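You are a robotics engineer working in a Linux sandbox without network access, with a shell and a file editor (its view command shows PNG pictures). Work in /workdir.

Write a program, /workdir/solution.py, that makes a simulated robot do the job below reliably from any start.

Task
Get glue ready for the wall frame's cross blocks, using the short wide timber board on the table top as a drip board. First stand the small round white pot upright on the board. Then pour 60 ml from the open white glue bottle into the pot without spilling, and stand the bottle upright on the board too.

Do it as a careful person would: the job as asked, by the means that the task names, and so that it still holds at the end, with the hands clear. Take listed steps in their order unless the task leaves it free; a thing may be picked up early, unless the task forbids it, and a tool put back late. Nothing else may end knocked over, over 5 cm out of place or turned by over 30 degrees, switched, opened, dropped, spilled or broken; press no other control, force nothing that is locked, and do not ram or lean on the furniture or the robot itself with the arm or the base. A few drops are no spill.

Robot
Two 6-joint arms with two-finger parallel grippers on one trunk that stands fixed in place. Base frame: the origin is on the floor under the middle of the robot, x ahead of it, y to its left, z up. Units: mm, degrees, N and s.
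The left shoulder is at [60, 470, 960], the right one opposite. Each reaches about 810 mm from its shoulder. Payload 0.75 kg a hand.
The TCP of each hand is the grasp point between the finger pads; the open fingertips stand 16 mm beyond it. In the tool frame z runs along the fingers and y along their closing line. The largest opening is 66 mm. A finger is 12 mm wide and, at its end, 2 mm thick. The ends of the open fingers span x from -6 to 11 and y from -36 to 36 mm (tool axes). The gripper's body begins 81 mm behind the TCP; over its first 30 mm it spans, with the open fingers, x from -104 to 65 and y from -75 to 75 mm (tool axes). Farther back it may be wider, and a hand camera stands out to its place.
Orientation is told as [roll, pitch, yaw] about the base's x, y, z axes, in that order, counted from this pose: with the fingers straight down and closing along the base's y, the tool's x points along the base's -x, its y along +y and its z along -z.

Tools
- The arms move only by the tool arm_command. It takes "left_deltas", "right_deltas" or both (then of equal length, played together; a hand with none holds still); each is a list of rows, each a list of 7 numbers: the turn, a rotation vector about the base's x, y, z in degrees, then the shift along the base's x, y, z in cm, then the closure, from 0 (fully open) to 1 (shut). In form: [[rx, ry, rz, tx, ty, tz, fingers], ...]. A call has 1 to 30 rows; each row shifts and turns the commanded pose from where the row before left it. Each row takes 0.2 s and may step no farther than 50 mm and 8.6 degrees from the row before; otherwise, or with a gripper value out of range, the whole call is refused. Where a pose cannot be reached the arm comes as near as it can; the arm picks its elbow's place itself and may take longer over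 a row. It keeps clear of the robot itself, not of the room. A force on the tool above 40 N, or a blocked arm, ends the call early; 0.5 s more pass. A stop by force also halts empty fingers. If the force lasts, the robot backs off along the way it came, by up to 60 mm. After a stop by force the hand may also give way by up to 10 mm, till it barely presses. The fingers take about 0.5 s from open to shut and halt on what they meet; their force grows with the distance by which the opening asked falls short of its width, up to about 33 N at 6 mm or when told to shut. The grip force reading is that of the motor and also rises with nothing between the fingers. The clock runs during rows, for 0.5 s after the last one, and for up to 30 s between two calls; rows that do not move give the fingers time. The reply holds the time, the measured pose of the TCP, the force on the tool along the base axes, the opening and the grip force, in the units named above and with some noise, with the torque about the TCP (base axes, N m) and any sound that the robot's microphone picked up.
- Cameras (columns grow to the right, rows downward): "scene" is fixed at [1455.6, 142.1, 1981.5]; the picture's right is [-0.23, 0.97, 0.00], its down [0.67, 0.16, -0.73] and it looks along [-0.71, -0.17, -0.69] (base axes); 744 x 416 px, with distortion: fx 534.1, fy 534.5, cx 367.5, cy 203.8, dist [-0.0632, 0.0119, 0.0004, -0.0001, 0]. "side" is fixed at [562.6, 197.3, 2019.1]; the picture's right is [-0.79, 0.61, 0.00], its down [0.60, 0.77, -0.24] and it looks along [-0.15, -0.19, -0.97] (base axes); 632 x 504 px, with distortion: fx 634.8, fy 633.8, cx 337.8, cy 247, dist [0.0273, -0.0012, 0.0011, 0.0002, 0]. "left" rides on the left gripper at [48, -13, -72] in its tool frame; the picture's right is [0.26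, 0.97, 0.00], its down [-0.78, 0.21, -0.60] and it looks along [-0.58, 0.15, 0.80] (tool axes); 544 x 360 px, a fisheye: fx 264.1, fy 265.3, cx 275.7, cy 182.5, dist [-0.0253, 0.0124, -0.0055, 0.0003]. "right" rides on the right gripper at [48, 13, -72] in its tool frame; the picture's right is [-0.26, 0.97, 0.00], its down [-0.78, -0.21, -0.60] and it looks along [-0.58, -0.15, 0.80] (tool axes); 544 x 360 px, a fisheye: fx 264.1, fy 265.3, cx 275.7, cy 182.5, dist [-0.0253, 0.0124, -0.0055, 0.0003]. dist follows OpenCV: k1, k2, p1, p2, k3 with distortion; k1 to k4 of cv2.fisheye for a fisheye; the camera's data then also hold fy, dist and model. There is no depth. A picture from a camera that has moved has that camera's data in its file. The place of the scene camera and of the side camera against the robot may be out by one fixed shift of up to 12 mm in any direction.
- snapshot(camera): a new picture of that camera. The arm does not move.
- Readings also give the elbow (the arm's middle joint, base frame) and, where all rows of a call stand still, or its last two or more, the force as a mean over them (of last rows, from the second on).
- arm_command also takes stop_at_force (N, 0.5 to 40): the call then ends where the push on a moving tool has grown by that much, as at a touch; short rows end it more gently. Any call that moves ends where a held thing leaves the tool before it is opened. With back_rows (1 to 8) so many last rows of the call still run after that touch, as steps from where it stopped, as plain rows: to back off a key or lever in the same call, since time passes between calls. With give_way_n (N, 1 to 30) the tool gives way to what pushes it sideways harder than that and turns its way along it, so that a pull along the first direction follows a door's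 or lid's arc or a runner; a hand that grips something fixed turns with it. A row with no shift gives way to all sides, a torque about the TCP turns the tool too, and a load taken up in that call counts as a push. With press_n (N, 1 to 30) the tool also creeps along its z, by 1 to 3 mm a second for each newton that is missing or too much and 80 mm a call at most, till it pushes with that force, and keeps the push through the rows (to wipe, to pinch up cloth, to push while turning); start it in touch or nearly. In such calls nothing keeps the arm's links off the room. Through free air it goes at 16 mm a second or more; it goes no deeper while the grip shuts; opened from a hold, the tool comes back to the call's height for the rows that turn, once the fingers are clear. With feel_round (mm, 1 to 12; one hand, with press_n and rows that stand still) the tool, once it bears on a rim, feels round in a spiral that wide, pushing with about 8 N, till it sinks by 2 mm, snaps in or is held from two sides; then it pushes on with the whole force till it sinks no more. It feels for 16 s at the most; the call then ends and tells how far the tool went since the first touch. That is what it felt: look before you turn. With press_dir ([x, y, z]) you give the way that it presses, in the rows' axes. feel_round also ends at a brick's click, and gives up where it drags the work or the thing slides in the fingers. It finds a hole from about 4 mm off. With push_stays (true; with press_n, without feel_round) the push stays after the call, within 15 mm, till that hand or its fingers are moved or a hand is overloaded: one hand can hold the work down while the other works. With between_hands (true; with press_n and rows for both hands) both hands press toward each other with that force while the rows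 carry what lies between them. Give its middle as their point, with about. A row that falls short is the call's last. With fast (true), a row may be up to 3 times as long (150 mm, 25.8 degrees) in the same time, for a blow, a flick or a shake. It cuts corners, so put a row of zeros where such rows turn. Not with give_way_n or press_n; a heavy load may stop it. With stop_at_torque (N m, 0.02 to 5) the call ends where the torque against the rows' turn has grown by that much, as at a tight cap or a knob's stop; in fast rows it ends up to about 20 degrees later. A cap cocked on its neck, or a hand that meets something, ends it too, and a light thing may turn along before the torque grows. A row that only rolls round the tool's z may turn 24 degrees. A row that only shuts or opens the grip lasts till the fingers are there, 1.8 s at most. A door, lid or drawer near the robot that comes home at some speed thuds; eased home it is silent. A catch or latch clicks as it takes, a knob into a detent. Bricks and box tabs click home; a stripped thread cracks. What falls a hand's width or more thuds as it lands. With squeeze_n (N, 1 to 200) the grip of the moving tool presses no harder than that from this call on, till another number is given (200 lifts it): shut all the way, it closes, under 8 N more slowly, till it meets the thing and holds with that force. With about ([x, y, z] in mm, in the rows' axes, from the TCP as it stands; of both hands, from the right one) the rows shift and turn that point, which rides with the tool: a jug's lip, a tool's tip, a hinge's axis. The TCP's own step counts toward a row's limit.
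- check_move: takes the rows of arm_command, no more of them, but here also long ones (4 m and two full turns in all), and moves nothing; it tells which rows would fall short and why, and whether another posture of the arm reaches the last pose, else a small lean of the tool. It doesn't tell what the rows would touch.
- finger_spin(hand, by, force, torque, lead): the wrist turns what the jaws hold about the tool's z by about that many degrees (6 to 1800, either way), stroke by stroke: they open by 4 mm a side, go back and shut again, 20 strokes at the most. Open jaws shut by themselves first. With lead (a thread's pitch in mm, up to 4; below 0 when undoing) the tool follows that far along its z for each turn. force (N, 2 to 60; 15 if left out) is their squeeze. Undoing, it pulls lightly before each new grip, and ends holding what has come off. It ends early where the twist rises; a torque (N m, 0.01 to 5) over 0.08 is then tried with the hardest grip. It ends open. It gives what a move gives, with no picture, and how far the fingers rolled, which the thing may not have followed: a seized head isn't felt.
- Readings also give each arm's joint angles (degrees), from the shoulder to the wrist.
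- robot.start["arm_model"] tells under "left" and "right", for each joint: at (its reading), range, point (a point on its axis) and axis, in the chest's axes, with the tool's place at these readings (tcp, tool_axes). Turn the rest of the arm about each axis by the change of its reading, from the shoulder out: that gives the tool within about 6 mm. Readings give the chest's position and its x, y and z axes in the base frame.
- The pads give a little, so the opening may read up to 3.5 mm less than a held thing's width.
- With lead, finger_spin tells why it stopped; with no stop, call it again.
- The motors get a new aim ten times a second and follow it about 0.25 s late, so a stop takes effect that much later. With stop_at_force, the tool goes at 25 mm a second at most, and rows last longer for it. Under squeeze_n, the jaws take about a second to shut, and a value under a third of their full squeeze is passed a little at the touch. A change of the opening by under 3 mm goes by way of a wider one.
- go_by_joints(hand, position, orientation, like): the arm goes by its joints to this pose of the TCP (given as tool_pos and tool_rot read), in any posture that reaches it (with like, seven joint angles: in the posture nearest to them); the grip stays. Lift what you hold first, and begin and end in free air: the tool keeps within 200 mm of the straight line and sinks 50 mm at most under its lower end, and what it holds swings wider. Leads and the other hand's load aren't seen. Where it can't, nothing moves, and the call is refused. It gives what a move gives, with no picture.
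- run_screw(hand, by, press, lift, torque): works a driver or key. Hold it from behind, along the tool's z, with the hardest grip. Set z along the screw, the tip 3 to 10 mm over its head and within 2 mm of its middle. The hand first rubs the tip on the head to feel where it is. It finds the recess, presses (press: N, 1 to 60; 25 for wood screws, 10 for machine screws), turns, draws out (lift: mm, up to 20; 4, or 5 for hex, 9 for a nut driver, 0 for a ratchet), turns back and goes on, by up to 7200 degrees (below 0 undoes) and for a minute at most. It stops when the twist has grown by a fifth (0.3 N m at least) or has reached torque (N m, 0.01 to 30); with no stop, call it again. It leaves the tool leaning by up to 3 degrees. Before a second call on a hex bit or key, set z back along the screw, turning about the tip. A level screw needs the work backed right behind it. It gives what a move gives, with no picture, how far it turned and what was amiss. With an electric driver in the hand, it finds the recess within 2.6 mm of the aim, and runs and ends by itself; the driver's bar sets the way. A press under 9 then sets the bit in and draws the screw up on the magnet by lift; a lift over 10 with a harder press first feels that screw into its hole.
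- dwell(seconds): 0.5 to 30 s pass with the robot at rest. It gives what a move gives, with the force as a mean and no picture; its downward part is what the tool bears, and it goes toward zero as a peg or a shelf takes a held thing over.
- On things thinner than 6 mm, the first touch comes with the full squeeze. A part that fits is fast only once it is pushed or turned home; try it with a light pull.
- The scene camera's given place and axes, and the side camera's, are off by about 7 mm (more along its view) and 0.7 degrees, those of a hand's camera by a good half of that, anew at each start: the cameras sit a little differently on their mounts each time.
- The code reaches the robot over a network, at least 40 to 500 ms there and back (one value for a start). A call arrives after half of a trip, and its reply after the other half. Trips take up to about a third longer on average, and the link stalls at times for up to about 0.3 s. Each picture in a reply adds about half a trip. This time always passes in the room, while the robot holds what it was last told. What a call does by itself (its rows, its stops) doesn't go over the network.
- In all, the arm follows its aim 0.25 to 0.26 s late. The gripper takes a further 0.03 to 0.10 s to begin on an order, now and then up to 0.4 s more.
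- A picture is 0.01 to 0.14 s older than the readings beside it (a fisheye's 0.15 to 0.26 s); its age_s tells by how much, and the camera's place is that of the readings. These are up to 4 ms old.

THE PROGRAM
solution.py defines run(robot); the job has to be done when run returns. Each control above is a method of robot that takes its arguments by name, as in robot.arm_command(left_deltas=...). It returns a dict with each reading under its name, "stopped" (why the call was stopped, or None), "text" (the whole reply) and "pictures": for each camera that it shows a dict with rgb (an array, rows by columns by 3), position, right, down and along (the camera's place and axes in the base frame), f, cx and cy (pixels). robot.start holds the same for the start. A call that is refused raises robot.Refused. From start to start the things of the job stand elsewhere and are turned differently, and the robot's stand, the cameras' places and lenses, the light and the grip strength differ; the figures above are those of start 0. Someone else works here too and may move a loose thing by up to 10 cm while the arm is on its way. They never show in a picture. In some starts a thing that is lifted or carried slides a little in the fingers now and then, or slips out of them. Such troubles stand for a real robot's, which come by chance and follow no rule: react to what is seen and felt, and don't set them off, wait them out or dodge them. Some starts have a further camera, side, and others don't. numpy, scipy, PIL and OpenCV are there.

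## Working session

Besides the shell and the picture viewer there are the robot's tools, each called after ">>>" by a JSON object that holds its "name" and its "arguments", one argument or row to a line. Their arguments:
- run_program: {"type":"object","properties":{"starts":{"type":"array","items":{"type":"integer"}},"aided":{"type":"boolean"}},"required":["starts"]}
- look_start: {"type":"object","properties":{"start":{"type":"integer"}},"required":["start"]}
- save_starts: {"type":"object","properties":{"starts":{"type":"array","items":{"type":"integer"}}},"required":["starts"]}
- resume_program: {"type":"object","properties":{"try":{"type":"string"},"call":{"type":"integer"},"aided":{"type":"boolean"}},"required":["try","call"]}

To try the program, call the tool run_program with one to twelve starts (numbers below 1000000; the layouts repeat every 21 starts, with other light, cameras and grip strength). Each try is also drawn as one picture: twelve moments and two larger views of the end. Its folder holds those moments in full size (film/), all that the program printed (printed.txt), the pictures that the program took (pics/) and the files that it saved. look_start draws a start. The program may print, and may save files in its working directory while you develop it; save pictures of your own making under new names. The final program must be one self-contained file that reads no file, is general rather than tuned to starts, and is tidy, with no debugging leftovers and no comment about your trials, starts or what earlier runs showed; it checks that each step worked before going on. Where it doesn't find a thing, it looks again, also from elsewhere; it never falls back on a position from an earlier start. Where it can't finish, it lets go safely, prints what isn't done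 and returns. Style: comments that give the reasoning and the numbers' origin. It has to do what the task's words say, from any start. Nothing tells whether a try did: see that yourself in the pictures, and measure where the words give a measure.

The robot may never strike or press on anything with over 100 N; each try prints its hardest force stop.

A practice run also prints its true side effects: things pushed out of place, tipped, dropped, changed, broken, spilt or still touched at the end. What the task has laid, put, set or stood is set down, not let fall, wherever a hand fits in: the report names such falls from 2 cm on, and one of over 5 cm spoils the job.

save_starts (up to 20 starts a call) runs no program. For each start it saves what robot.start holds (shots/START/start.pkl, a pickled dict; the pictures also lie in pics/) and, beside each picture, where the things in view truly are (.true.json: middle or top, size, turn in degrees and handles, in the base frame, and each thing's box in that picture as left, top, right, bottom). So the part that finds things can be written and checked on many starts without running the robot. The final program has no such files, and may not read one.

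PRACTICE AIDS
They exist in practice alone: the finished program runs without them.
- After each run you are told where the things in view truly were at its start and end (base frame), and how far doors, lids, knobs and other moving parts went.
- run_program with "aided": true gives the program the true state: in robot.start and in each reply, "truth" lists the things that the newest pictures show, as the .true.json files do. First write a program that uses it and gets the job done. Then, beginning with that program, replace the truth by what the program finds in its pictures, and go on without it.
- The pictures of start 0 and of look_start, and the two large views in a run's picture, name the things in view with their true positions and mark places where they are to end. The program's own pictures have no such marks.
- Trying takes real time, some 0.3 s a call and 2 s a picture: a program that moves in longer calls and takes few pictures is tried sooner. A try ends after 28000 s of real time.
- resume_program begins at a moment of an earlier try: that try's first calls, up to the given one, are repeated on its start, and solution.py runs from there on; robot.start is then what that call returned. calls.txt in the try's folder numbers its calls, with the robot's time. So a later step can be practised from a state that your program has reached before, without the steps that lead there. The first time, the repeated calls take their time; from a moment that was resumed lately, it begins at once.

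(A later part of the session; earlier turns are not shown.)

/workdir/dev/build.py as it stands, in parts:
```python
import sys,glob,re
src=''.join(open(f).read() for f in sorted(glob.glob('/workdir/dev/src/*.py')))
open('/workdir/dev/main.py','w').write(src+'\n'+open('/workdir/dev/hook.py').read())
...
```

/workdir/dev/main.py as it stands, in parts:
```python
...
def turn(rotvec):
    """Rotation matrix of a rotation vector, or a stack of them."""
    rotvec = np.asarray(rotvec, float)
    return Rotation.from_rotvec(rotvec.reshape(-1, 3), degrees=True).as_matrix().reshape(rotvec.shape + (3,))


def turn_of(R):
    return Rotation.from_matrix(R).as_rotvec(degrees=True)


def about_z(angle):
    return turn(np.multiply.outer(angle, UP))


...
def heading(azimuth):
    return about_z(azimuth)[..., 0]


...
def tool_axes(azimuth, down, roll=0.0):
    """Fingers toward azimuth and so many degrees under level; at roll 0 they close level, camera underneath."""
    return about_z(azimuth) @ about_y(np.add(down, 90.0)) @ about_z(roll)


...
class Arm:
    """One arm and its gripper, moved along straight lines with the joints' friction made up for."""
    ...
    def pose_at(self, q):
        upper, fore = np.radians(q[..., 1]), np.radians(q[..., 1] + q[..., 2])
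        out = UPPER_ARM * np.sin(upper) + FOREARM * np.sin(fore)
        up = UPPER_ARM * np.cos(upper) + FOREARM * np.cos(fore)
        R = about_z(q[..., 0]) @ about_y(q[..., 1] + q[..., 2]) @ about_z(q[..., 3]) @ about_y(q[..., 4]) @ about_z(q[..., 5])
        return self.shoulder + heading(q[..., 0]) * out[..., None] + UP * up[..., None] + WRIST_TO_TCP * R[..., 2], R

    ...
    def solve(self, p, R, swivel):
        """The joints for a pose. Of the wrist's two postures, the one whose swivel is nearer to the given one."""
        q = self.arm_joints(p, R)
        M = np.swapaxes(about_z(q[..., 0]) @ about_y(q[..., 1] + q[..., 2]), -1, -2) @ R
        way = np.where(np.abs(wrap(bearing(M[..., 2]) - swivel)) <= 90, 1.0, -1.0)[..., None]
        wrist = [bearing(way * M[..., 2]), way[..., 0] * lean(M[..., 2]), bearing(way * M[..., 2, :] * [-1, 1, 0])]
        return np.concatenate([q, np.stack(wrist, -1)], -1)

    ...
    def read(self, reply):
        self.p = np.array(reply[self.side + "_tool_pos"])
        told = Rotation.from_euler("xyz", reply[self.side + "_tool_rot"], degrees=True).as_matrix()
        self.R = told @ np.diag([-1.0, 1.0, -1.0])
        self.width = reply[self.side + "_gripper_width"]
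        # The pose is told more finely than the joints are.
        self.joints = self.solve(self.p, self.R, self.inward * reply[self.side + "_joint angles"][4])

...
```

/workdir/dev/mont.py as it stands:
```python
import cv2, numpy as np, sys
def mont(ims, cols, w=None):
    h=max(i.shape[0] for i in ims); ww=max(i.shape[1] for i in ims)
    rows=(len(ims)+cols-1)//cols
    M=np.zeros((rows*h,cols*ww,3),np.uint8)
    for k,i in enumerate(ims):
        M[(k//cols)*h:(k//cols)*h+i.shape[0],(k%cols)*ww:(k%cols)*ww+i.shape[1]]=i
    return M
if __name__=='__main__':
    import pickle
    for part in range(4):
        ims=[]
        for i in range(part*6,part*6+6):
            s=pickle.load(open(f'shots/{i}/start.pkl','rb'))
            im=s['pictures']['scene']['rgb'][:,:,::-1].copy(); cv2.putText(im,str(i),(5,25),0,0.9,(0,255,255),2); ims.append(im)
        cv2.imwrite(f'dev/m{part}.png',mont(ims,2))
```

>>> {"name": "run_program", "arguments": {
  "starts": [3],
  "aided": true
}}

```text
start 3: the program crashed; ended at 140 s after 70 calls; force stops 0; side effects: glue bottle is still touched; picture: runs/008_start3/film.png
truly, at the start (base frame, mm): glue pot middle [535.0, -322.0, 923.0], turned -22.0 degrees; dusty timber offcut middle [556.0, -82.0, 919.0], turned 1.0 degrees; glue bottle middle [591.0, 192.0, 984.0], turned -28.0 degrees
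truly, at the end (base frame, mm): glue pot middle [482.0, -89.0, 961.0], turned 17.0 degrees; dusty timber offcut middle [556.0, -82.0, 919.0], turned 1.0 degrees; glue bottle middle [313.0, 254.0, 978.0], turned -125.0 degrees; glue bottle cap middle [700.0, 150.0, 908.0], turned -90.0 degrees; paint brush middle [835.0, -213.0, 907.0], turned -55.0 degrees
truly, parts that move: clamp screw turns from 0 (shut) to 5400 (open) degrees: 0 at the start, 0 to 0 on the way, 0 at the end
 -1.7   1. ] yaw  tilt [0.4 1.8]
[46] above pot #9 q 0.31 err [-9.4 -1.6  2.7] yaw  tilt [0.2 2.1]
[49] at grip [0.2 1.1 0.6] pot from tcp [11.3 38.7 36.5] planned [20.6 39.2 29.5]
[51] width 3.7
[57] scene board #12 q 0.47 err [-14.7  -8.8  -0. ] yaw -0.65 tilt [-0. -0.]
[57] side board #12 q 0.48 err [ -7.  -17.1   0. ] yaw -0.44 tilt [-0.  0.]
[57] carried (array([482., -92., 969.]), 19.0, 3) [483.7 -98.3 940.4]
[61] sink 12.1 [ 0.3  0.8 -1.  -0.9  0.4  1. ]
[62] sink 3.6 [ 0.2  0.6 -0.5 -0.9 -0.2  0.9]
[63] sink -2.8 [ 0.2  0.5 -0.7 -1.1  0.   0.9]
[64] sink -4.4 [ 0.3  1.3 -0.6 -1.7  0.3  0.9]
[65] sink -4.6 [ 0.6  1.7 -0.5 -1.6  0.8  0.6]
[66] sink -4.7 [ 0.6  2.1 -0.5 -1.4  1.1  0.3]
[85] follow pot #14 q 0.5 err [  7.  -13.4   8.7] yaw  tilt [ 3.3 -1.7]
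[85] watch board #14 q 0.41 err [  6.1 -11.    4. ] yaw -0.56 tilt [-0.9  0.2]
[85] pot set [-1.7  9.3 -2.4] spare 24.2
[92] inspect 0.26 bottle #15 q 0.33 err [ -1.2 -15.2  -7.4] yaw -1.42 tilt [ 3.5 -2.1]
[96] plan bottle [  6.7 330.6  10. ]
[112] follow bottle #16 q 0.45 err [ -1.1 -12.2  -4.8] yaw -0.99 tilt [ 3.2 -2.5]
[118] follow bottle #17 q 0.45 err [ -1.  -10.3  -3.7] yaw -0.68 tilt [ 3.6 -2.2]
[121] between bottle #18 q 0.32 err [-0.4 -8.  -5.1] yaw -0.72 tilt [ 3.8 -1.8]
[121] bottle from tcp [ -6.    9.5 -92.2]
[124] width 40.8
[124] hold bottle #19 q 0.28 err [ 4.5 -2.1 -4.6] yaw 1.08 tilt [ 0.9 -0.6]
[124] hold [95.9  3.7 14.9] [94.8 -0.  14.2] [-1.  -0.  -0.2] (array([591., 191., 900.]), -28.0, 0) 40.8
[128] hold bottle #20 q 0.27 err [ 4.5 -1.4 -4. ] yaw 1.14 tilt [ 0.8 -0.8]
[128] hold [95.5  4.  15.2] [94.8 -0.  14.2] [-1.  -0.  -0.2] (array([591., 190., 978.]), -29.0, 0) 40.8
[140] miss left [ 234.7 -244.7   86.2] [ 0.1 37.4 96.3]
Traceback (most recent call last):
  File "solution.py", line 1065, in run
    try: _run(_Proxy(robot))
         ~~~~^^^^^^^^^^^^^^^
  File "solution.py", line 1025, in run
    job.pour(down)
    ~~~~~~~~^^^^^^
  File "solution.py", line 961, in pour
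    arm.move(beside, tool_axes(azimuth, down), HINGED_SIDEWAYS)
    ~~~~~~~~^^^^^^^^^^^^^^^^^^^^^^^^^^^^^^^^^^^^^^^^^^^^^^^^^^^
  File "solution.py", line 545, in move
    raise Trouble(f"the {self.side} arm does not get to its place")
<run_path>.Trouble: the left arm does not get to its place
```

```bash
cd /workdir; cat > dev/tr.py <<'E'
from u import *
L=pickle.load(open(sys.argv[1]+'/log.pkl','rb')); t0=float(sys.argv[2]); t1=float(sys.argv[3])
for e in L['trace']:
    if e[0]=='play' and t0<=e[6]['time']<=t1:
        s=e[1]; r=e[6]
        print(r['time'],s[0],'p',np.round(r[s+'_tool_pos']),'q',e[3],'lag',e[4]-e[3],'band',e[5],'F',np.round(r[s+'_contact_force']),r['stopped'] or '')
E
python3 dev/tr.py runs/008_start3 0 150; wc -l solution.py; cut -c1-200 runs/008_start3/printed.txt | head -20; tail -12 runs/008_start3/calls.txt | cut -c1-300
```

```text
13.4 l p [ 299.  472. 1177.] q [  1.8  -7.1  74.9  -1.5 112.5   1.4] lag [-1.6 -1.3  2.2  1.3 -1.7 -1.2] band [-1. -1.  1.  1. -1. -1.] F [ 9. -0.  8.] 
14.7 l p [ 300.  471. 1170.] q [  0.3  -7.6  76.8  -0.  110.7   0.4] lag [-1.8 -1.3  2.1  1.3 -1.6 -1.6] band [-1.  -1.   0.8  1.   0.  -1. ] F [11.  2. 12.] 
19.3 r p [ 443. -195. 1164.] q [ 19.7   6.2  85.3  55.5  52.  112.4] lag [-0.4  0.3  1.2  3.  -0.7 -2.4] band [-1.   0.3  1.   1.  -1.  -1. ] F [1. 1. 6.] 
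21.0 r p [ 443. -195. 1109.] q [19.5  7.  96.  66.6 45.9 97.8] lag [-0.1  0.7  0.7  2.9 -0.3 -3. ] band [ 0.4  0.7 -0.3  0.7  1.  -1. ] F [ 1. -2.  6.] 
25.1 r p [ 443. -195. 1165.] q [ 19.4   5.8  86.6  58.2  51.  110.6] lag [ 0.1 -1.1 -0.3  1.9  0.2 -1.7] band [ 1. -1. -1. -1.  1.  1.] F [ 0.  1. -8.] 
27.9 r p [ 436. -411. 1174.] q [-14.2  -9.8 100.3  60.7  58.9 105.3] lag [-0.3 -1.1  1.1  2.1 -0.1 -2. ] band [-1.  -1.   1.   0.3 -0.8 -0.4] F [12. -0.  5.] 
29.7 r p [ 435. -411. 1098.] q [-14.2  -8.2 113.5  69.6  52.5  90.2] lag [ 0.1  1.   0.7  2.1 -0.1 -2.4] band [ 1.   1.   0.1  0.2 -0.9 -1. ] F [ 0. -2.  7.] 
32.0 r p [ 434. -411. 1097.] q [-14.2  -8.1 113.7  69.8  52.5  90. ] lag [ 0.1  0.9  0.5  1.9 -0.  -2.3] band [ 0.9  0.9 -0.4 -0.8 -0.4 -0.2] F [-1. -2.  6.] 
33.6 r p [ 434. -410. 1168.] q [-13.9 -10.3 101.8  60.9  58.3 105.7] lag [-0.1 -0.7 -0.3  1.7  0.5 -1.7] band [-0.1 -0.9 -1.  -1.   1.   1. ] F [ 1. -0. -8.] 
39.3 r p [ 465. -348. 1163.] q [15.4  3.7 74.   3.1 68.8 -2.6] lag [ 0.9  0.4 -0.6 -1.4 -0.1  0.5] band [ 1.   0.4 -1.  -1.  -1.   1. ] F [-11.  -4. -11.] 
41.9 r p [ 463. -350.  990.] q [ 16.4   5.4 105.9   0.7  34.5  -1.9] lag [ 0.8  1.  -0.1 -2.1 -0.7  2.4] band [ 0.1  1.   0.4 -1.  -1.   1. ] F [ 2. -1.  7.] 
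44.6 r p [ 532. -361.  974.] q [11.8 18.3 92.8  4.9 36.1 -7.5] lag [ 0.3  1.  -1.4 -1.1 -0.   1.6] band [-1.  1. -1.  1.  1. -1.] F [-14.  -1.  -4.] 
45.9 r p [ 536. -361.  979.] q [11.6 18.5 91.9  5.5 36.4 -7.8] lag [ 0.2  0.7 -1.2 -1.1  0.1  1.5] band [-1.   0.6 -0.6  1.   1.  -1. ] F [-15.  -1.  -3.] 
48.6 r p [ 535. -362.  936.] q [11.3 21.5 96.5  7.7 28.9 -9.8] lag [ 0.5  1.  -0.7 -1.9 -0.1  1.9] band [ 0.5  1.   0.7 -1.  -0.6  1. ] F [2. 3. 6.] 
50.8 r p [ 534. -362.  936.] q [ 11.2  21.6  96.6   8.3  28.9 -10.3] lag [ 0.6  1.  -0.8 -2.6 -0.1  2.5] band [ 1.   0.9  0.5 -1.  -0.3  1. ] F [1. 1. 8.] 
53.0 r p [ 537. -366. 1000.] q [10.9 17.4 88.9  5.6 41.  -7.5] lag [ 0.9 -1.4 -1.2 -2.   0.1  2.4] band [ 1.  -1.  -0.4  1.   1.   0.4] F [ 1. -1. -9.] 
56.9 r p [ 507. -128. 1005.] q [36.9 31.  68.3  2.2 47.7 -3. ] lag [ 0.4  1.  -2.1 -1.1  0.3  1.2] band [-1.  1. -1.  1.  1. -1.] F [-13. -11.  -4.] 
59.9 r p [ 508. -126.  997.] q [37.  31.8 68.8  2.2 46.5 -2.9] lag [ 0.3  0.5 -0.6 -1.  -0.2  1. ] band [-1.   0.5  1.   1.  -1.  -1. ] F [-3. -4.  2.] 
61.0 r p [ 508. -126.  990.] q [37.  32.1 69.8  2.2 45.  -2.9] lag [ 0.3  0.8 -1.  -0.9  0.4  1. ] band [-1.   0.8  0.   1.   1.  -1. ] F [3. 0. 6.] 
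62.0 r p [ 508. -126.  981.] q [37.  32.7 70.3  2.2 44.6 -2.9] lag [ 0.2  0.6 -0.5 -0.9 -0.2  0.9] band [-1.   0.6  1.   1.  -1.  -1. ] F [3. 3. 6.] 
63.1 r p [ 507. -126.  975.] q [37.  32.7 71.8  2.5 42.6 -3.1] lag [ 0.2  0.5 -0.7 -1.1  0.   0.9] band [-1.   0.5  0.5 -0.   0.7 -0.8] F [3. 3. 5.] 
64.1 r p [ 509. -125.  973.] q [36.9 32.7 72.4  2.8 41.2 -3.2] lag [ 0.3  1.3 -0.6 -1.7  0.3  0.9] band [-0.6  1.   0.8 -1.   1.  -0.8] F [ 6.  5. 12.] 
65.1 r p [ 509. -126.  973.] q [36.9 32.7 72.5  2.3 41.1 -2.7] lag [ 0.6  1.7 -0.5 -1.6  0.8  0.6] band [ 1.   1.   1.  -0.8  1.  -1. ] F [ 4.  2. 14.] 
66.1 r p [ 509. -126.  973.] q [37.  32.7 72.5  2.4 41.1 -2.9] lag [ 0.6  2.1 -0.5 -1.4  1.1  0.3] band [ 1.   1.   1.   0.4  1.  -1. ] F [ 1. -1. 13.] 
67.2 r p [ 509. -125.  973.] q [37.  32.7 72.5  2.5 41.1 -2.8] lag [ 0.2  0.5 -0.7 -1.2  0.   0.9] band [-1.  -0.8  0.5  1.  -1.   1. ] F [-3. -2.  3.] 
69.6 r p [ 509. -125.  973.] q [36.9 32.7 72.4  2.8 41.1 -3. ] lag [ 0.2  0.5 -0.6 -1.5 -0.1  1. ] band [-0.6 -0.8  0.7 -0.7 -1.   1. ] F [-0. -0.  1.] 
71.5 r p [ 505. -131.  998.] q [36.7 31.2 69.   2.6 47.9 -3. ] lag [ 0.3 -1.6 -1.5 -1.6  0.5  1.5] band [-0.1 -1.  -1.  -1.   1.   1. ] F [-1.  0. -9.] 
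73.0 r p [ 504. -132. 1019.] q [36.7 29.5 68.3  2.3 48.7 -3. ] lag [ 0.7 -1.7 -1.  -1.4 -0.1  1.8] band [ 1.  -1.   0.3  0.1 -1.   1. ] F [ 0.  0. -9.] 
75.1 r p [ 504. -132. 1019.] q [36.7 29.5 68.2  2.3 48.8 -3. ] lag [ 0.7 -1.7 -0.9 -1.4 -0.2  1.9] band [ 1.  -1.   0.5  0.3 -1.   1. ] F [-2. -2. -1.] 
77.3 r p [ 464. -161. 1177.] q [37.  21.3 49.9  1.1 74.1 -0.4] lag [ 0.4 -1.4 -0.9 -0.9  0.3  0.3] band [-0.7 -0.7  0.5  1.   1.  -1. ] F [ 1. -1. -9.] 
83.4 r p [ 448. -172. 1176.] q [ 22.2   6.9  86.6  65.2  45.7 103.8] lag [-0.4 -1.3  0.9  3.1 -0.1 -2.2] band [-1.  -0.5  1.   1.  -1.  -1. ] F [15.  6.  5.] 
85.4 r p [ 450. -177. 1091.] q [ 21.2  10.  100.9  85.7  41.7  78.7] lag [-0.1  1.   0.3  2.7  0.4 -2.4] band [ 0.5  1.  -0.4 -0.9  1.  -1. ] F [1. 0. 5.] 
91.2 l p [ 509.  267. 1155.] q [ -10.     9.5   82.6  -53.4   49.2 -115.5] lag [-0.1  0.7  0.1 -3.  -0.5  2.5] band [ 1.  1. -1. -1.  1.  1.] F [-13.   4.  -5.] 
92.5 l p [ 514.  270. 1150.] q [  -8.8    9.9   84.7  -59.4   47.8 -108.3] lag [ 0.3  0.7  1.1 -3.6 -0.2  3.6] band [ 1.  1.  1. -1.  1.  1.] F [ 3. -1.  5.] 
95.6 l p [ 515.  271. 1149.] q [  -8.8   10.    84.9  -59.6   47.7 -108.1] lag [ 0.3  0.6  1.  -3.5 -0.   3.5] band [ 0.7  0.9  0.7 -0.2  1.   0.3] F [0. 0. 5.] 
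97.0 l p [ 516.  271. 1168.] q [  -8.8   10.    81.4  -57.    49.5 -112.5] lag [ 0.3 -0.3  0.1 -2.9  0.2  3.1] band [ 0.8 -0.2 -1.   1.   1.  -1. ] F [-4. -0. -8.] 
103.3 l p [ 494.  236. 1164.] q [-28.4   0.6 101.1 -96.4  -0.1  96.7] lag [   0.3   -0.8    0.7  121.8   -1.9 -121.3] band [ 0.6 -0.7  0.4  1.  -1.  -1. ] F [12. -6.  4.] 
107.2 l p [305. 216. 864.] q [ -27.7   18.1  121.   122.9  -41.7 -122.1] lag [-0.5  1.8 -0.6  0.4  1.1 -0.1] band [-1.  1. -1. -1.  1.  1.] F [ 0. -2.  3.] 
111.2 l p [488. 231. 975.] q [-27.8  19.3 120.3   5.5 -36.8  -4. ] lag [-1.2  1.7 -1.3 -3.6 -0.8  2.9] band [-1.   0.8 -1.  -1.  -1.   1. ] F [-10.   7.   2.] 
112.4 l p [494. 232. 986.] q [-28.3  19.4 119.6   1.6 -38.8  -0.8] lag [-1.3  0.8 -1.4 -3.8 -0.7  2.7] band [-1.  -0.1 -1.  -1.  -0.2  0.2] F [-6.  6.  0.] 
115.2 l p [538. 207. 987.] q [-28.8  26.5 108.7  -0.1 -35.6   3.9] lag [-1.1  1.2 -1.3 -3.4 -0.3  2.9] band [ 0.3  0.3 -0.8  0.7  1.   1. ] F [-12.   8.   2.] 
116.4 l p [538. 208. 986.] q [-28.7  26.5 108.7   0.1 -35.1   4.2] lag [-0.7 -0.5 -0.8 -3.3 -0.6  2.7] band [ 1.  -1.   0.5  1.  -0.9 -0.3] F [ 2. -2. -8.] 
117.6 l p [538. 208. 989.] q [-28.6  26.1 108.6   0.6 -34.9   3.7] lag [-0.7 -0.7 -0.4 -3.6 -1.1  2.7] band [ 1.  -1.   1.  -0.7 -1.  -0. ] F [10. -7. -5.] 
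121.1 l p [592. 181. 992.] q [-28.5  34.5  94.    0.3 -29.    3.9] lag [-0.7  1.  -1.4 -3.5 -0.2  2.9] band [ 1.   0.9 -1.  -0.5  1.   0.9] F [-13.   8.   2.] 
123.5 l p [592. 181. 992.] q [-28.5  34.6  93.9   0.4 -29.    3.7] lag [-0.7  0.9 -1.2 -3.7 -0.2  3.1] band [ 0.8  0.8 -0.6 -1.   1.   1. ] F [-12.   8.   2.] 
126.9 l p [ 592.  176. 1060.] q [-28.5  27.8  88.5   4.1 -15.6  -0.1] lag [-0.7 -1.8 -1.1 -6.6 -0.8  6.2] band [ 1.  -1.  -0.3 -1.  -1.   1. ] F [ -0.  -1. -12.] 
128.2 l p [ 593.  180. 1070.] q [-28.5  26.9  88.3   0.9 -15.4   3.3] lag [-0.6 -1.8 -0.1 -6.8 -1.5  6.3] band [ 1. -1.  1. -1. -1.  1.] F [16. -7. -4.] 
131.5 l p [ 564.  106. 1076.] q [-35.5  28.5  79.7  48.   -1.4 -48.5] lag [-18.   11.7 -14.1  45.   29.5 -52. ] band [-1.  1. -1.  1.  1. -1.] F [-10.  13.   2.] 
132.8 l p [ 564.  105. 1078.] q [-35.6  28.4  79.4  57.2  -1.1 -57.7] lag [ -34.9   23.4  -27.    87.3   59.9 -100.7] band [-1.  1. -1.  1.  1. -1.] F [-7. 11.  2.] 
133.8 l p [ 564.  104. 1078.] q [-35.7  28.5  79.4  57.3  -1.2 -57.9] lag [ -51.7   35.2  -39.9  129.4   90.5 -149.1] band [-1.  1. -1.  1.  1. -1.] F [-2.  3. -0.] 
138.0 l p [301. 246. 980.] q [  -8.1   31.2  111.7  106.9 -101.7   -5.2] lag [ -96.2   44.1  -85.   121.9  221.4 -250.2] band [-1.  1. -1. -1.  1. -1.] F [-12.  -0.   2.] 
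140.1 l p [302. 253. 986.] q [  -7.3   31.6  110.6  107.7 -104.3   -4.5] lag [-141.3   52.8 -129.2  113.6  355.  -352.1] band [-1.  1. -1. -1.  1. -1.] F [3. 1. 2.] 
1066 solution.py
[0] located board [  5.8 -12.7  -0. ]
[0] located pot [-12.  -13.6   0. ]
[0] located bottle [ -9.6 -13.3  -0. ]
[21] inspect 0.33 board #4 q 0.44 err [ 2.6 -7.6  2.4] yaw -0.14 tilt [ 1.9 -1.4]
[21] scene board #6 q 0.51 err [-14.7  -8.5  -0. ] yaw -0.72 tilt [-0.  0.]
[21] side board #6 q 0.49 err [ -7.3 -17.1   0. ] yaw -0.44 tilt [-0.  0.]
[30] inspect 0.39 pot #7 q 0.44 err [ -1.2 -10.1   7.8] yaw  tilt [ 2.9 -3.3]
[30] plan pot [ 0.  16.2 41.3 55.  -1. ]
[42] follow pot #8 q 0.39 err [-11.2  -1.7   1. ] yaw  tilt [0.4 1.8]
[46] above pot #9 q 0.31 err [-9.4 -1.6  2.7] yaw  tilt [0.2 2.1]
[49] at grip [0.2 1.1 0.6] pot from tcp [11.3 38.7 36.5] planned [20.6 39.2 29.5]
[51] width 3.7
[57] scene board #12 q 0.47 err [-14.7  -8.8  -0. ] yaw -0.65 tilt [-0. -0.]
[57] side board #12 q 0.48 err [ -7.  -17.1   0. ] yaw -0.44 tilt [-0.  0.]
[57] carried (array([482., -92., 969.]), 19.0, 3) [483.7 -98.3 940.4]
[61] sink 12.1 [ 0.3  0.8 -1.  -0.9  0.4  1. ]
[62] sink 3.6 [ 0.2  0.6 -0.5 -0.9 -0.2  0.9]
[63] sink -2.8 [ 0.2  0.5 -0.7 -1.1  0.   0.9]
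[64] sink -4.4 [ 0.3  1.3 -0.6 -1.7  0.3  0.9]
[65] sink -4.6 [ 0.6  1.7 -0.5 -1.6  0.8  0.6]
59 121.4 s snapshot
60 123.5 s arm_command
61 123.8 s snapshot
62 126.9 s arm_command
63 128.2 s arm_command
64 128.5 s snapshot
65 131.5 s arm_command
66 132.8 s arm_command
67 133.8 s arm_command
68 138.0 s arm_command
69 139.1 s arm_command
70 140.1 s arm_command
```

View /workdir/runs/008_start3/film.png

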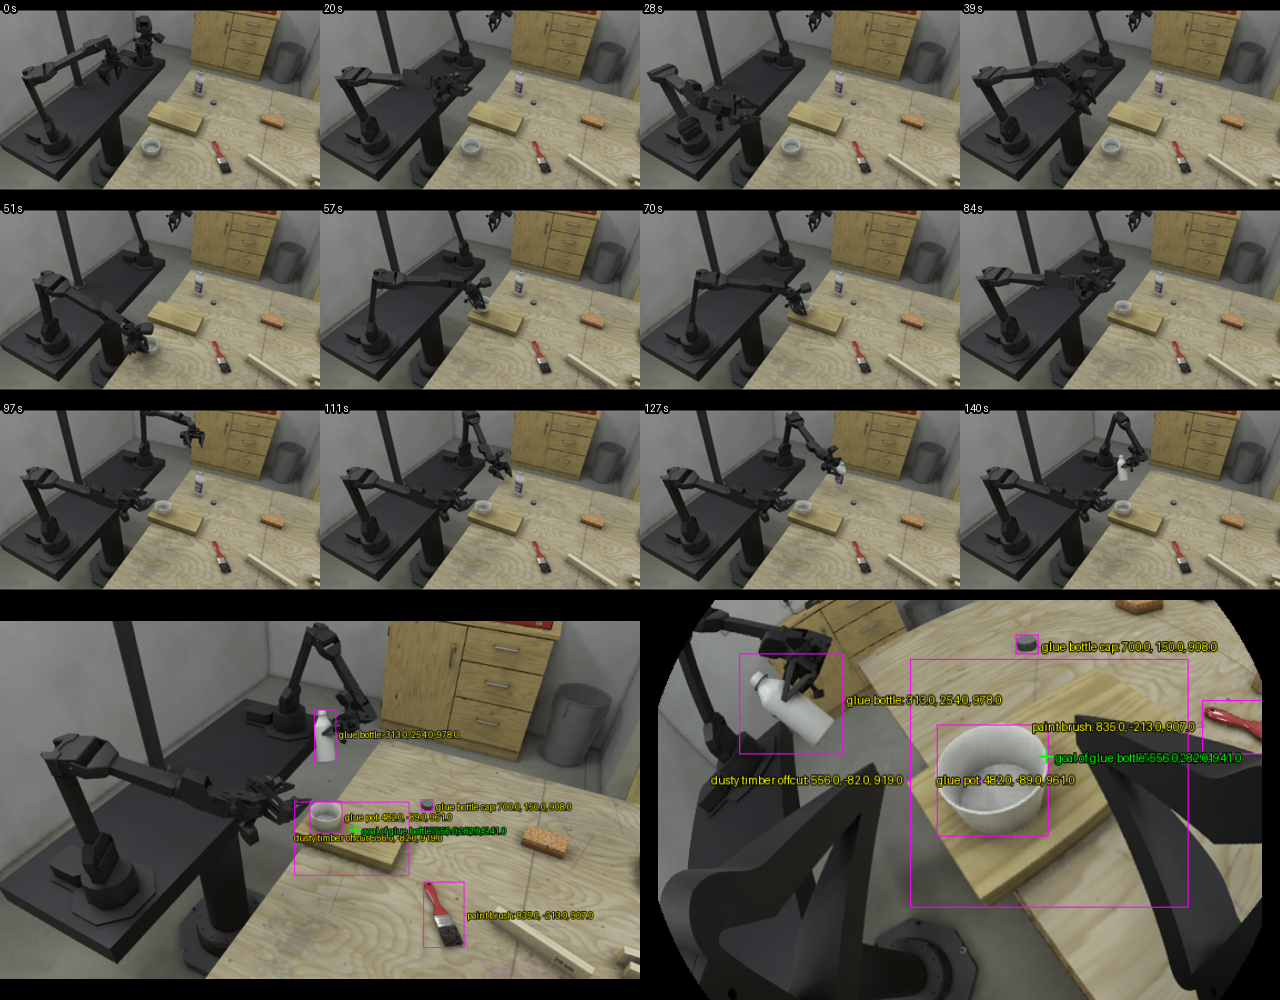

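```bash
cd /workdir; cat > solution.py <<'E'
import sys; sys.path.insert(0,'/workdir/dev')
import numpy as np, main as M
from scipy.spatial.transform import Rotation
np.set_printoptions(precision=1,suppress=True,linewidth=200)
def run(robot):
    A=M.Arm(robot,'left'); t=[0]
    def show(tag,r):
        A.read(r); ex=[l for l in r['text'].split('\n') if not l.startswith(('left_','right_','chest','time'))]
        j=np.array(r['left_joint angles']); j=np.array([-j[0],j[1]+11.25,j[3]-11.25,-j[4],j[5],-j[6]])
        print(tag,'dt %.1f'%(r['time']-t[0]),'j',j,'lag',A.command-j,'dp',A.pose_at(A.command)[0]-A.p,'F',np.round(r['left_contact_force']),r['stopped'],ex); t[0]=r['time']
    def gj(q,tag):
        q=np.array(q,float); p,R=A.pose_at(q); A.command=q
        r=robot.go_by_joints(hand='left',position=p.tolist(),orientation=Rotation.from_matrix(R@np.diag([-1.,1,-1])).as_euler('xyz',degrees=True).tolist(),like=[-q[0],q[1]-11.25,0,q[2]+11.25,-q[3],q[4],-q[5]]); show('GJ '+tag,r)
    def rows(p,R,tag):
        rr=[[*map(float,w),*map(float,d/10),0.] for d,w in zip(np.diff(p,axis=0),M.turn_of(R[1:]@np.swapaxes(R[:-1],1,2)))]
        A.command=A.solve(p[-1],R[-1],A.command[3]); show(tag,robot.arm_command(left_deltas=rr))
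    q0=np.array([25,25,70,90,-20,-90.])
    gj(q0,'start')
    for off in (0,0.5,1.5,4):
        q=np.linspace(q0,q0+[0,0,0,0,40,0],14); p,R=A.pose_at(q); s=np.sin(np.linspace(0,np.pi,14))
        w=p-200*R[:,:,2]; R=R@M.about_z(90*np.ones(14))@M.turn(np.outer(s*off,[1,0,0]))@M.about_z(-90*np.ones(14)); p=w+200*R[:,:,2]
        rows(p,R,f'cross off {off}'); gj(q0,'back')
    gj(q0+[0,0,0,0,40,0],'hop')
    gj(q0+[0,0,0,0,15,0],'hop'); gj(q0+[0,0,0,0,20,0],'hop0'); gj(q0+[0,0,0,0,25,0],'hop')
    for d,lat in ((575,12),(585,12),(592,12),(598,12),(585,6),(585,2)):
        R=M.tool_axes(25.+lat,5.); p=A.shoulder+M.heading(25.)*np.sqrt(d*d-130**2)+M.UP*130+200*R[:,2]
        gj(A.solve(p-40*M.heading(25.),R,70),f'd{d} lat{lat}')
        for tag,a,b in (('out',p-40*M.heading(25.),p),('down',p,p-60*M.UP),('up',p-60*M.UP,p),('in',p,p-40*M.heading(25.))):
            rows(np.linspace(a,b,7),np.array([R]*7),'   '+tag)
E
```

```text
(no output)
```

>>> {"name": "run_program", "arguments": {
  "starts": [3],
  "aided": true
}}

```text
start 3: the program ran to its end; ended at 91 s after 43 calls; force stops 0; side effects: none; picture: runs/009_start3/film.png
truly, at the start (base frame, mm): glue pot middle [535.0, -322.0, 923.0], turned -22.0 degrees; dusty timber offcut middle [556.0, -82.0, 919.0], turned 1.0 degrees; glue bottle middle [591.0, 192.0, 984.0], turned -28.0 degrees
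truly, at the end (base frame, mm): glue pot middle [535.0, -322.0, 923.0], turned -22.0 degrees; dusty timber offcut middle [556.0, -82.0, 919.0], turned 1.0 degrees; glue bottle middle [591.0, 192.0, 984.0], turned -28.0 degrees
 a turn about the tool's z of: [280.0, -70.0]"]
   up dt 2.0 j [ 25.   69.8  19.8  56.6  14.2 -56.8] lag [-0.  -1.4 -1.5 -1.3  0.4  1.3] dp [-1.9 -1.1 30. ] F [-9. -0.  2.] None ["left joints allow a turn about the tool's z of: [230.0, -120.0]"]
   in dt 2.1 j [  25.    57.5   44.9  108.4   12.4 -110.2] lag [-0.  -3.3  0.4  1.1  0.3 -0.8] dp [-5.1 -2.3 39.8] F [17. 11. -9.] None ["left joints allow a turn about the tool's z of: [290.0, -60.0]"]
GJ d585 lat6 dt 1.6 j [  25.    54.    51.1  138.1    9.2 -139. ] lag [-0.  -3.1  0.1  1.6  0.1 -1.6] dp [-3.9 -2.7 38.7] F [16. 10. -8.] None []
   out dt 2.0 j [ 25.   62.5  31.5  67.3   6.4 -67.2] lag [-0.  -0.2 -1.4 -1.5  0.2  1. ] dp [ 0.5  0.1 13.4] F [-12.  -1.  11.] None ["left joints allow a turn about the tool's z of: [240.0, -110.0]"]
   down dt 2.1 j [  25.    65.2   36.8  135.8    8.2 -136.9] lag [-0.  -0.5  0.1  1.8  0.7 -1.6] dp [-0.6  0.6  7.7] F [1. 3. 4.] None ["left joints allow a turn about the tool's z of: [310.0, -40.0]"]
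   up dt 2.0 j [ 25.   65.2  31.9  72.1   6.1 -71.9] lag [-0.  -2.9 -1.8 -6.3  0.5  5.7] dp [-2.7 -1.3 51.1] F [ 2.  2. -6.] None ["left joints allow a turn about the tool's z of: [250.0, -110.0]"]
   in dt 2.0 j [  25.    53.8   51.5  139.6    9.1 -140.7] lag [-0.  -2.9 -0.3  0.1  0.2  0.1] dp [-3.7 -1.9 39.7] F [17. 14. -6.] None ["left joints allow a turn about the tool's z of: [320.0, -40.0]"]
GJ d585 lat2 dt 4.2 j [ 25.2  53.5  51.4 -15.6  -7.   15.2] lag [-0.2 -2.7 -0.1 -0.1 -0.4  0.2] dp [-2.7 -3.5 35.3] F [16. 13. -3.] None []
   out dt 2.2 j [ 25.1  59.   38.5 -54.6  -2.3  54.6] lag [ -0.1   3.3  -8.4  91.3   5.6 -91.4] dp [11.2  3.6 14.4] F [ -9. -12.  10.] None ["left hand out of reach, approached as far as the arm can: row 5 (row 5: the arm can't take that pose from this posture; short by 4.0 mm and 0.0 degrees)", "left joints allow a turn about the tool's z of: [130.0, -260.0]"]
   down dt 2.1 j [ 25.1  62.2  42.5 -13.2  -9.1  12.7] lag [-0.1  2.5 -5.6 -3.6  2.2  3.8] dp [9.6 3.1 7.4] F [4. 3. 6.] None ["left joints allow a turn about the tool's z of: [170.0, -190.0]"]
   up dt 2.5 j [ 25.   61.9  38.1 -52.6  -2.2  52.8] lag [  0.    0.4  -8.1  89.3   5.5 -89.6] dp [ 6.5  3.3 50.3] F [ 2.  1. -5.] None ["left joints allow a turn about the tool's z of: [130.0, -270.0]"]
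   in dt 2.1 j [ 25.   51.5  55.5 -12.1  -9.   11.9] lag [ 0.  -0.7 -4.2 -3.6  1.6  3.5] dp [ 5.1  2.8 39. ] F [22. 13. -2.] None ["left joints allow a turn about the tool's z of: [170.0, -190.0]"]
```

```bash
cd /workdir; cut -c1-330 runs/009_start3/printed.txt | head -32
```

```text
GJ start dt 3.7 j [ 24.7  27.6  70.   89.6 -19.5 -89.4] lag [ 0.3 -2.6  0.   0.4 -0.5 -0.6] dp [-9.8 -3.2 27. ] F [18.  7. -2.] None []
cross off 0 dt 3.5 j [ 24.9  27.4  70.5  90.4  19.6 -90.5] lag [ 0.1 -2.3 -0.5 -0.4  0.4  0.5] dp [-9.1 -1.1 27.8] F [11.  5. -2.] None ["left joints allow a turn about the tool's z of: [260.0, -80.0]"]
GJ back dt 1.8 j [ 24.9  27.2  70.5  90.4 -19.5 -90.4] lag [ 0.1 -2.2 -0.5 -0.4 -0.5  0.4] dp [-7.3 -4.4 28.2] F [10.  3. -2.] None []
cross off 0.5 dt 3.5 j [ 24.9  27.1  70.3  90.1  19.5 -90.1] lag [ 0.1 -2.1 -0.4 -0.1  0.5  0.1] dp [-8.8 -1.4 26.4] F [ 3.  2. -3.] None ["left joints allow a turn about the tool's z of: [260.0, -80.0]"]
GJ back dt 1.8 j [ 24.9  27.1  70.3  90.  -19.7 -89.8] lag [ 0.1 -2.1 -0.3  0.  -0.3 -0.2] dp [-6.9 -3.7 25.7] F [ 9.  2. -2.] None []
cross off 1.5 dt 2.3 j [  24.9   27.1   70.3  115.6   -1.9 -115.5] lag [  0.1  -2.1  -0.4 -25.6  21.9  25.5] dp [-48.9  59.8  30. ] F [10.  7. -4.] None ["left hand out of reach, approached as far as the arm can: row 7 (row 7: the arm can't take that pose from this posture; short by 9.0 mm and 3.0 degrees)", "left joints allow a
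GJ back dt 2.0 j [ 25.   27.1  70.5  90.5 -19.7 -90.2] lag [ 0.  -2.1 -0.5 -0.5 -0.3  0.2] dp [-6.5 -4.1 26.7] F [ 4.  1. -2.] None []
cross off 4 dt 2.5 j [  25.3   27.1   70.5  169.6   -3.8 -169.9] lag [ -0.3  -2.   -0.6 -79.6  23.8  79.9] dp [-43.5  53.8  39.9] F [ 4.  3. -3.] None ['left hand out of reach, approached as far as the arm can: row 7 (row 7: joint 4, 6 at its end (1 is at the shoulder); short by 3.0 mm and 2.0 degrees)', "left joints allow a tur
GJ back dt 2.7 j [ 25.1  26.9  70.5  90.7 -19.9 -90.5] lag [-0.1 -1.9 -0.5 -0.7 -0.1  0.5] dp [-5.6 -4.9 25.4] F [ 2.  0. -2.] None []
GJ hop dt 1.8 j [ 25.1  26.9  70.5  90.5  19.4 -90.5] lag [-0.1 -1.9 -0.5 -0.5  0.6  0.5] dp [-7.3 -2.  23.7] F [ 4.  3. -3.] None []
GJ hop dt 1.6 j [ 25.1  26.9  70.3  90.7  -4.5 -90.6] lag [-0.1 -1.9 -0.3 -0.7 -0.5  0.6] dp [-5.2 -5.1 23.7] F [ 5.  2. -2.] None []
GJ hop0 dt 1.2 j [ 25.1  26.9  70.2  88.8  -0.4 -88.5] lag [-0.1 -1.9 -0.2  1.2  0.4 -1.5] dp [-6.6 -2.2 22.5] F [ 7.  5. -2.] None []
GJ hop dt 1.1 j [ 25.1  26.9  70.3  87.6   4.4 -87.4] lag [-0.1 -1.9 -0.3  2.4  0.6 -2.6] dp [-6.5 -1.7 23.9] F [ 4.  2. -2.] None []
GJ d575 lat12 dt 1.7 j [  25.    49.    56.3  125.7   14.3 -128. ] lag [-0.  -0.4 -0.9  0.4  0.5 -0.1] dp [ 0.5  0.9 13.6] F [-14.  -9.   4.] None []
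   out dt 2.1 j [ 25.   58.9  38.2  93.1  12.2 -94.1] lag [ 0.  -0.1 -1.6 -1.6 -0.2  1.5] dp [ 1.9 -0.6 12.9] F [-14.  -8.   6.] None ["left joints allow a turn about the tool's z of: [270.0, -80.0]"]
   down dt 2.0 j [  25.    62.2   42.5  126.6   14.6 -128.8] lag [ 0.  -0.4  0.1  0.6  0.5 -0.4] dp [-0.6  0.4  6.5] F [3. 3. 4.] None ["left joints allow a turn about the tool's z of: [300.0, -40.0]"]
   up dt 2.1 j [ 25.   62.   37.6  92.4  12.2 -93.5] lag [ 0.  -3.2 -1.  -0.9 -0.2  0.9] dp [-2.9 -2.5 49.4] F [ 2. -0. -7.] None ["left joints allow a turn about the tool's z of: [270.0, -80.0]"]
   in dt 2.0 j [  25.    51.5   55.2  125.5   14.5 -127.7] lag [-0.  -3.   0.2  0.6  0.3 -0.4] dp [-5.  -1.7 37.7] F [19. 12. -6.] None ["left joints allow a turn about the tool's z of: [300.0, -50.0]"]
GJ d585 lat12 dt 1.2 j [  25.    51.5   52.4  120.8   14.  -122.7] lag [-0.  -0.6 -1.1 -0.8 -0.2  0.9] dp [ 1.  -0.2 16.4] F [-14.  -9.   2.] None []
   out dt 2.0 j [ 25.   62.5  31.4  78.1  12.  -78.8] lag [-0.  -0.3 -1.3 -1.   0.3  0.9] dp [ 0.2  0.4 13.8] F [-14.  -5.   8.] None ["left joints allow a turn about the tool's z of: [250.0, -100.0]"]
   down dt 2.2 j [  25.    65.2   37.   118.1   13.2 -120. ] lag [-0.  -0.4 -0.2  0.   0.4  0.1] dp [-0.5  0.9  7.7] F [0. 2. 4.] None ["left joints allow a turn about the tool's z of: [290.0, -50.0]"]
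   up dt 2.2 j [ 25.   65.2  30.6  76.9  12.  -77.7] lag [-0.  -2.9 -0.6  0.2  0.3 -0.2] dp [-3.8 -1.4 42.6] F [-2.  0. -3.] None ["left joints allow a turn about the tool's z of: [250.0, -100.0]"]
   in dt 2.0 j [  25.    54.    51.   119.1   13.5 -121.1] lag [-0.  -3.1  0.2  0.9  0.3 -0.7] dp [-4.7 -1.9 38.1] F [18. 11. -7.] None ["left joints allow a turn about the tool's z of: [300.0, -50.0]"]
GJ d592 lat12 dt 1.1 j [  25.    53.9   49.1  115.3   13.4 -117.1] lag [-0.  -1.3 -1.  -0.5 -0.2  0.7] dp [-0.1 -0.9 23.9] F [-10.  -6.   0.] None []
   out dt 2.1 j [ 25.   65.7  25.5  66.1  12.9 -66.4] lag [ 0.  -0.4 -1.  -0.3  0.2  0.2] dp [-0.4 -0.1 14. ] F [-15.  -3.   7.] None ["left joints allow a turn about the tool's z of: [240.0, -110.0]"]
   down dt 2.0 j [  25.    67.7   32.2  108.7   12.4 -110.4] lag [ 0.  -0.6  0.1  0.8  0.3 -0.6] dp [-0.5 -0.   6.9] F [1. 2. 3.] None ["left joints allow a turn about the tool's z of: [290.0, -60.0]"]
   up dt 2.2 j [ 25.   67.5  25.   65.5  13.  -66. ] lag [ 0.  -2.2 -0.5  0.3  0.1 -0.2] dp [-2.9 -1.4 34.1] F [-3. -0. -2.] None ["left joints allow a turn about the tool's z of: [240.0, -110.0]"]
   in dt 2.1 j [  25.    56.    47.8  114.2   12.9 -116. ] lag [-0.  -3.4  0.4  0.6  0.3 -0.4] dp [-5.5 -2.  40.4] F [17. 11. -9.] None ["left joints allow a turn about the tool's z of: [290.0, -60.0]"]
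GJ d598 lat12 dt 1.1 j [  25.    55.9   46.2  109.9   12.8 -111.5] lag [-0.  -1.7 -1.  -0.4 -0.1  0.5] dp [-1.3 -0.9 29.4] F [-6. -5.  0.] None []
   out dt 2.0 j [ 25.   68.8  19.6  56.   14.3 -56. ] lag [-0.  -0.4 -1.3 -0.7  0.3  0.5] dp [-0.7  0.1 14.9] F [-16.  -3.   8.] None ["left joints allow a turn about the tool's z of: [230.0, -120.0]"]
   down dt 2.1 j [  25.    70.    27.6   99.4   12.3 -100.9] lag [-0.  -0.7  0.2  0.5 -0.2 -0.3] dp [-0.1 -0.8  7.4] F [1. 0. 3.] None ["left joints allow a turn about the tool's z of: [280.0, -70.0]"]
   up dt 2.0 j [ 25.   69.8  19.8  56.6  14.2 -56.8] lag [-0.  -1.4 -1.5 -1.3  0.4  1.3] dp [-1.9 -1.1 30. ] F [-9. -0.  2.] None ["left joints allow a turn about the tool's z of: [230.0, -120.0]"]
```

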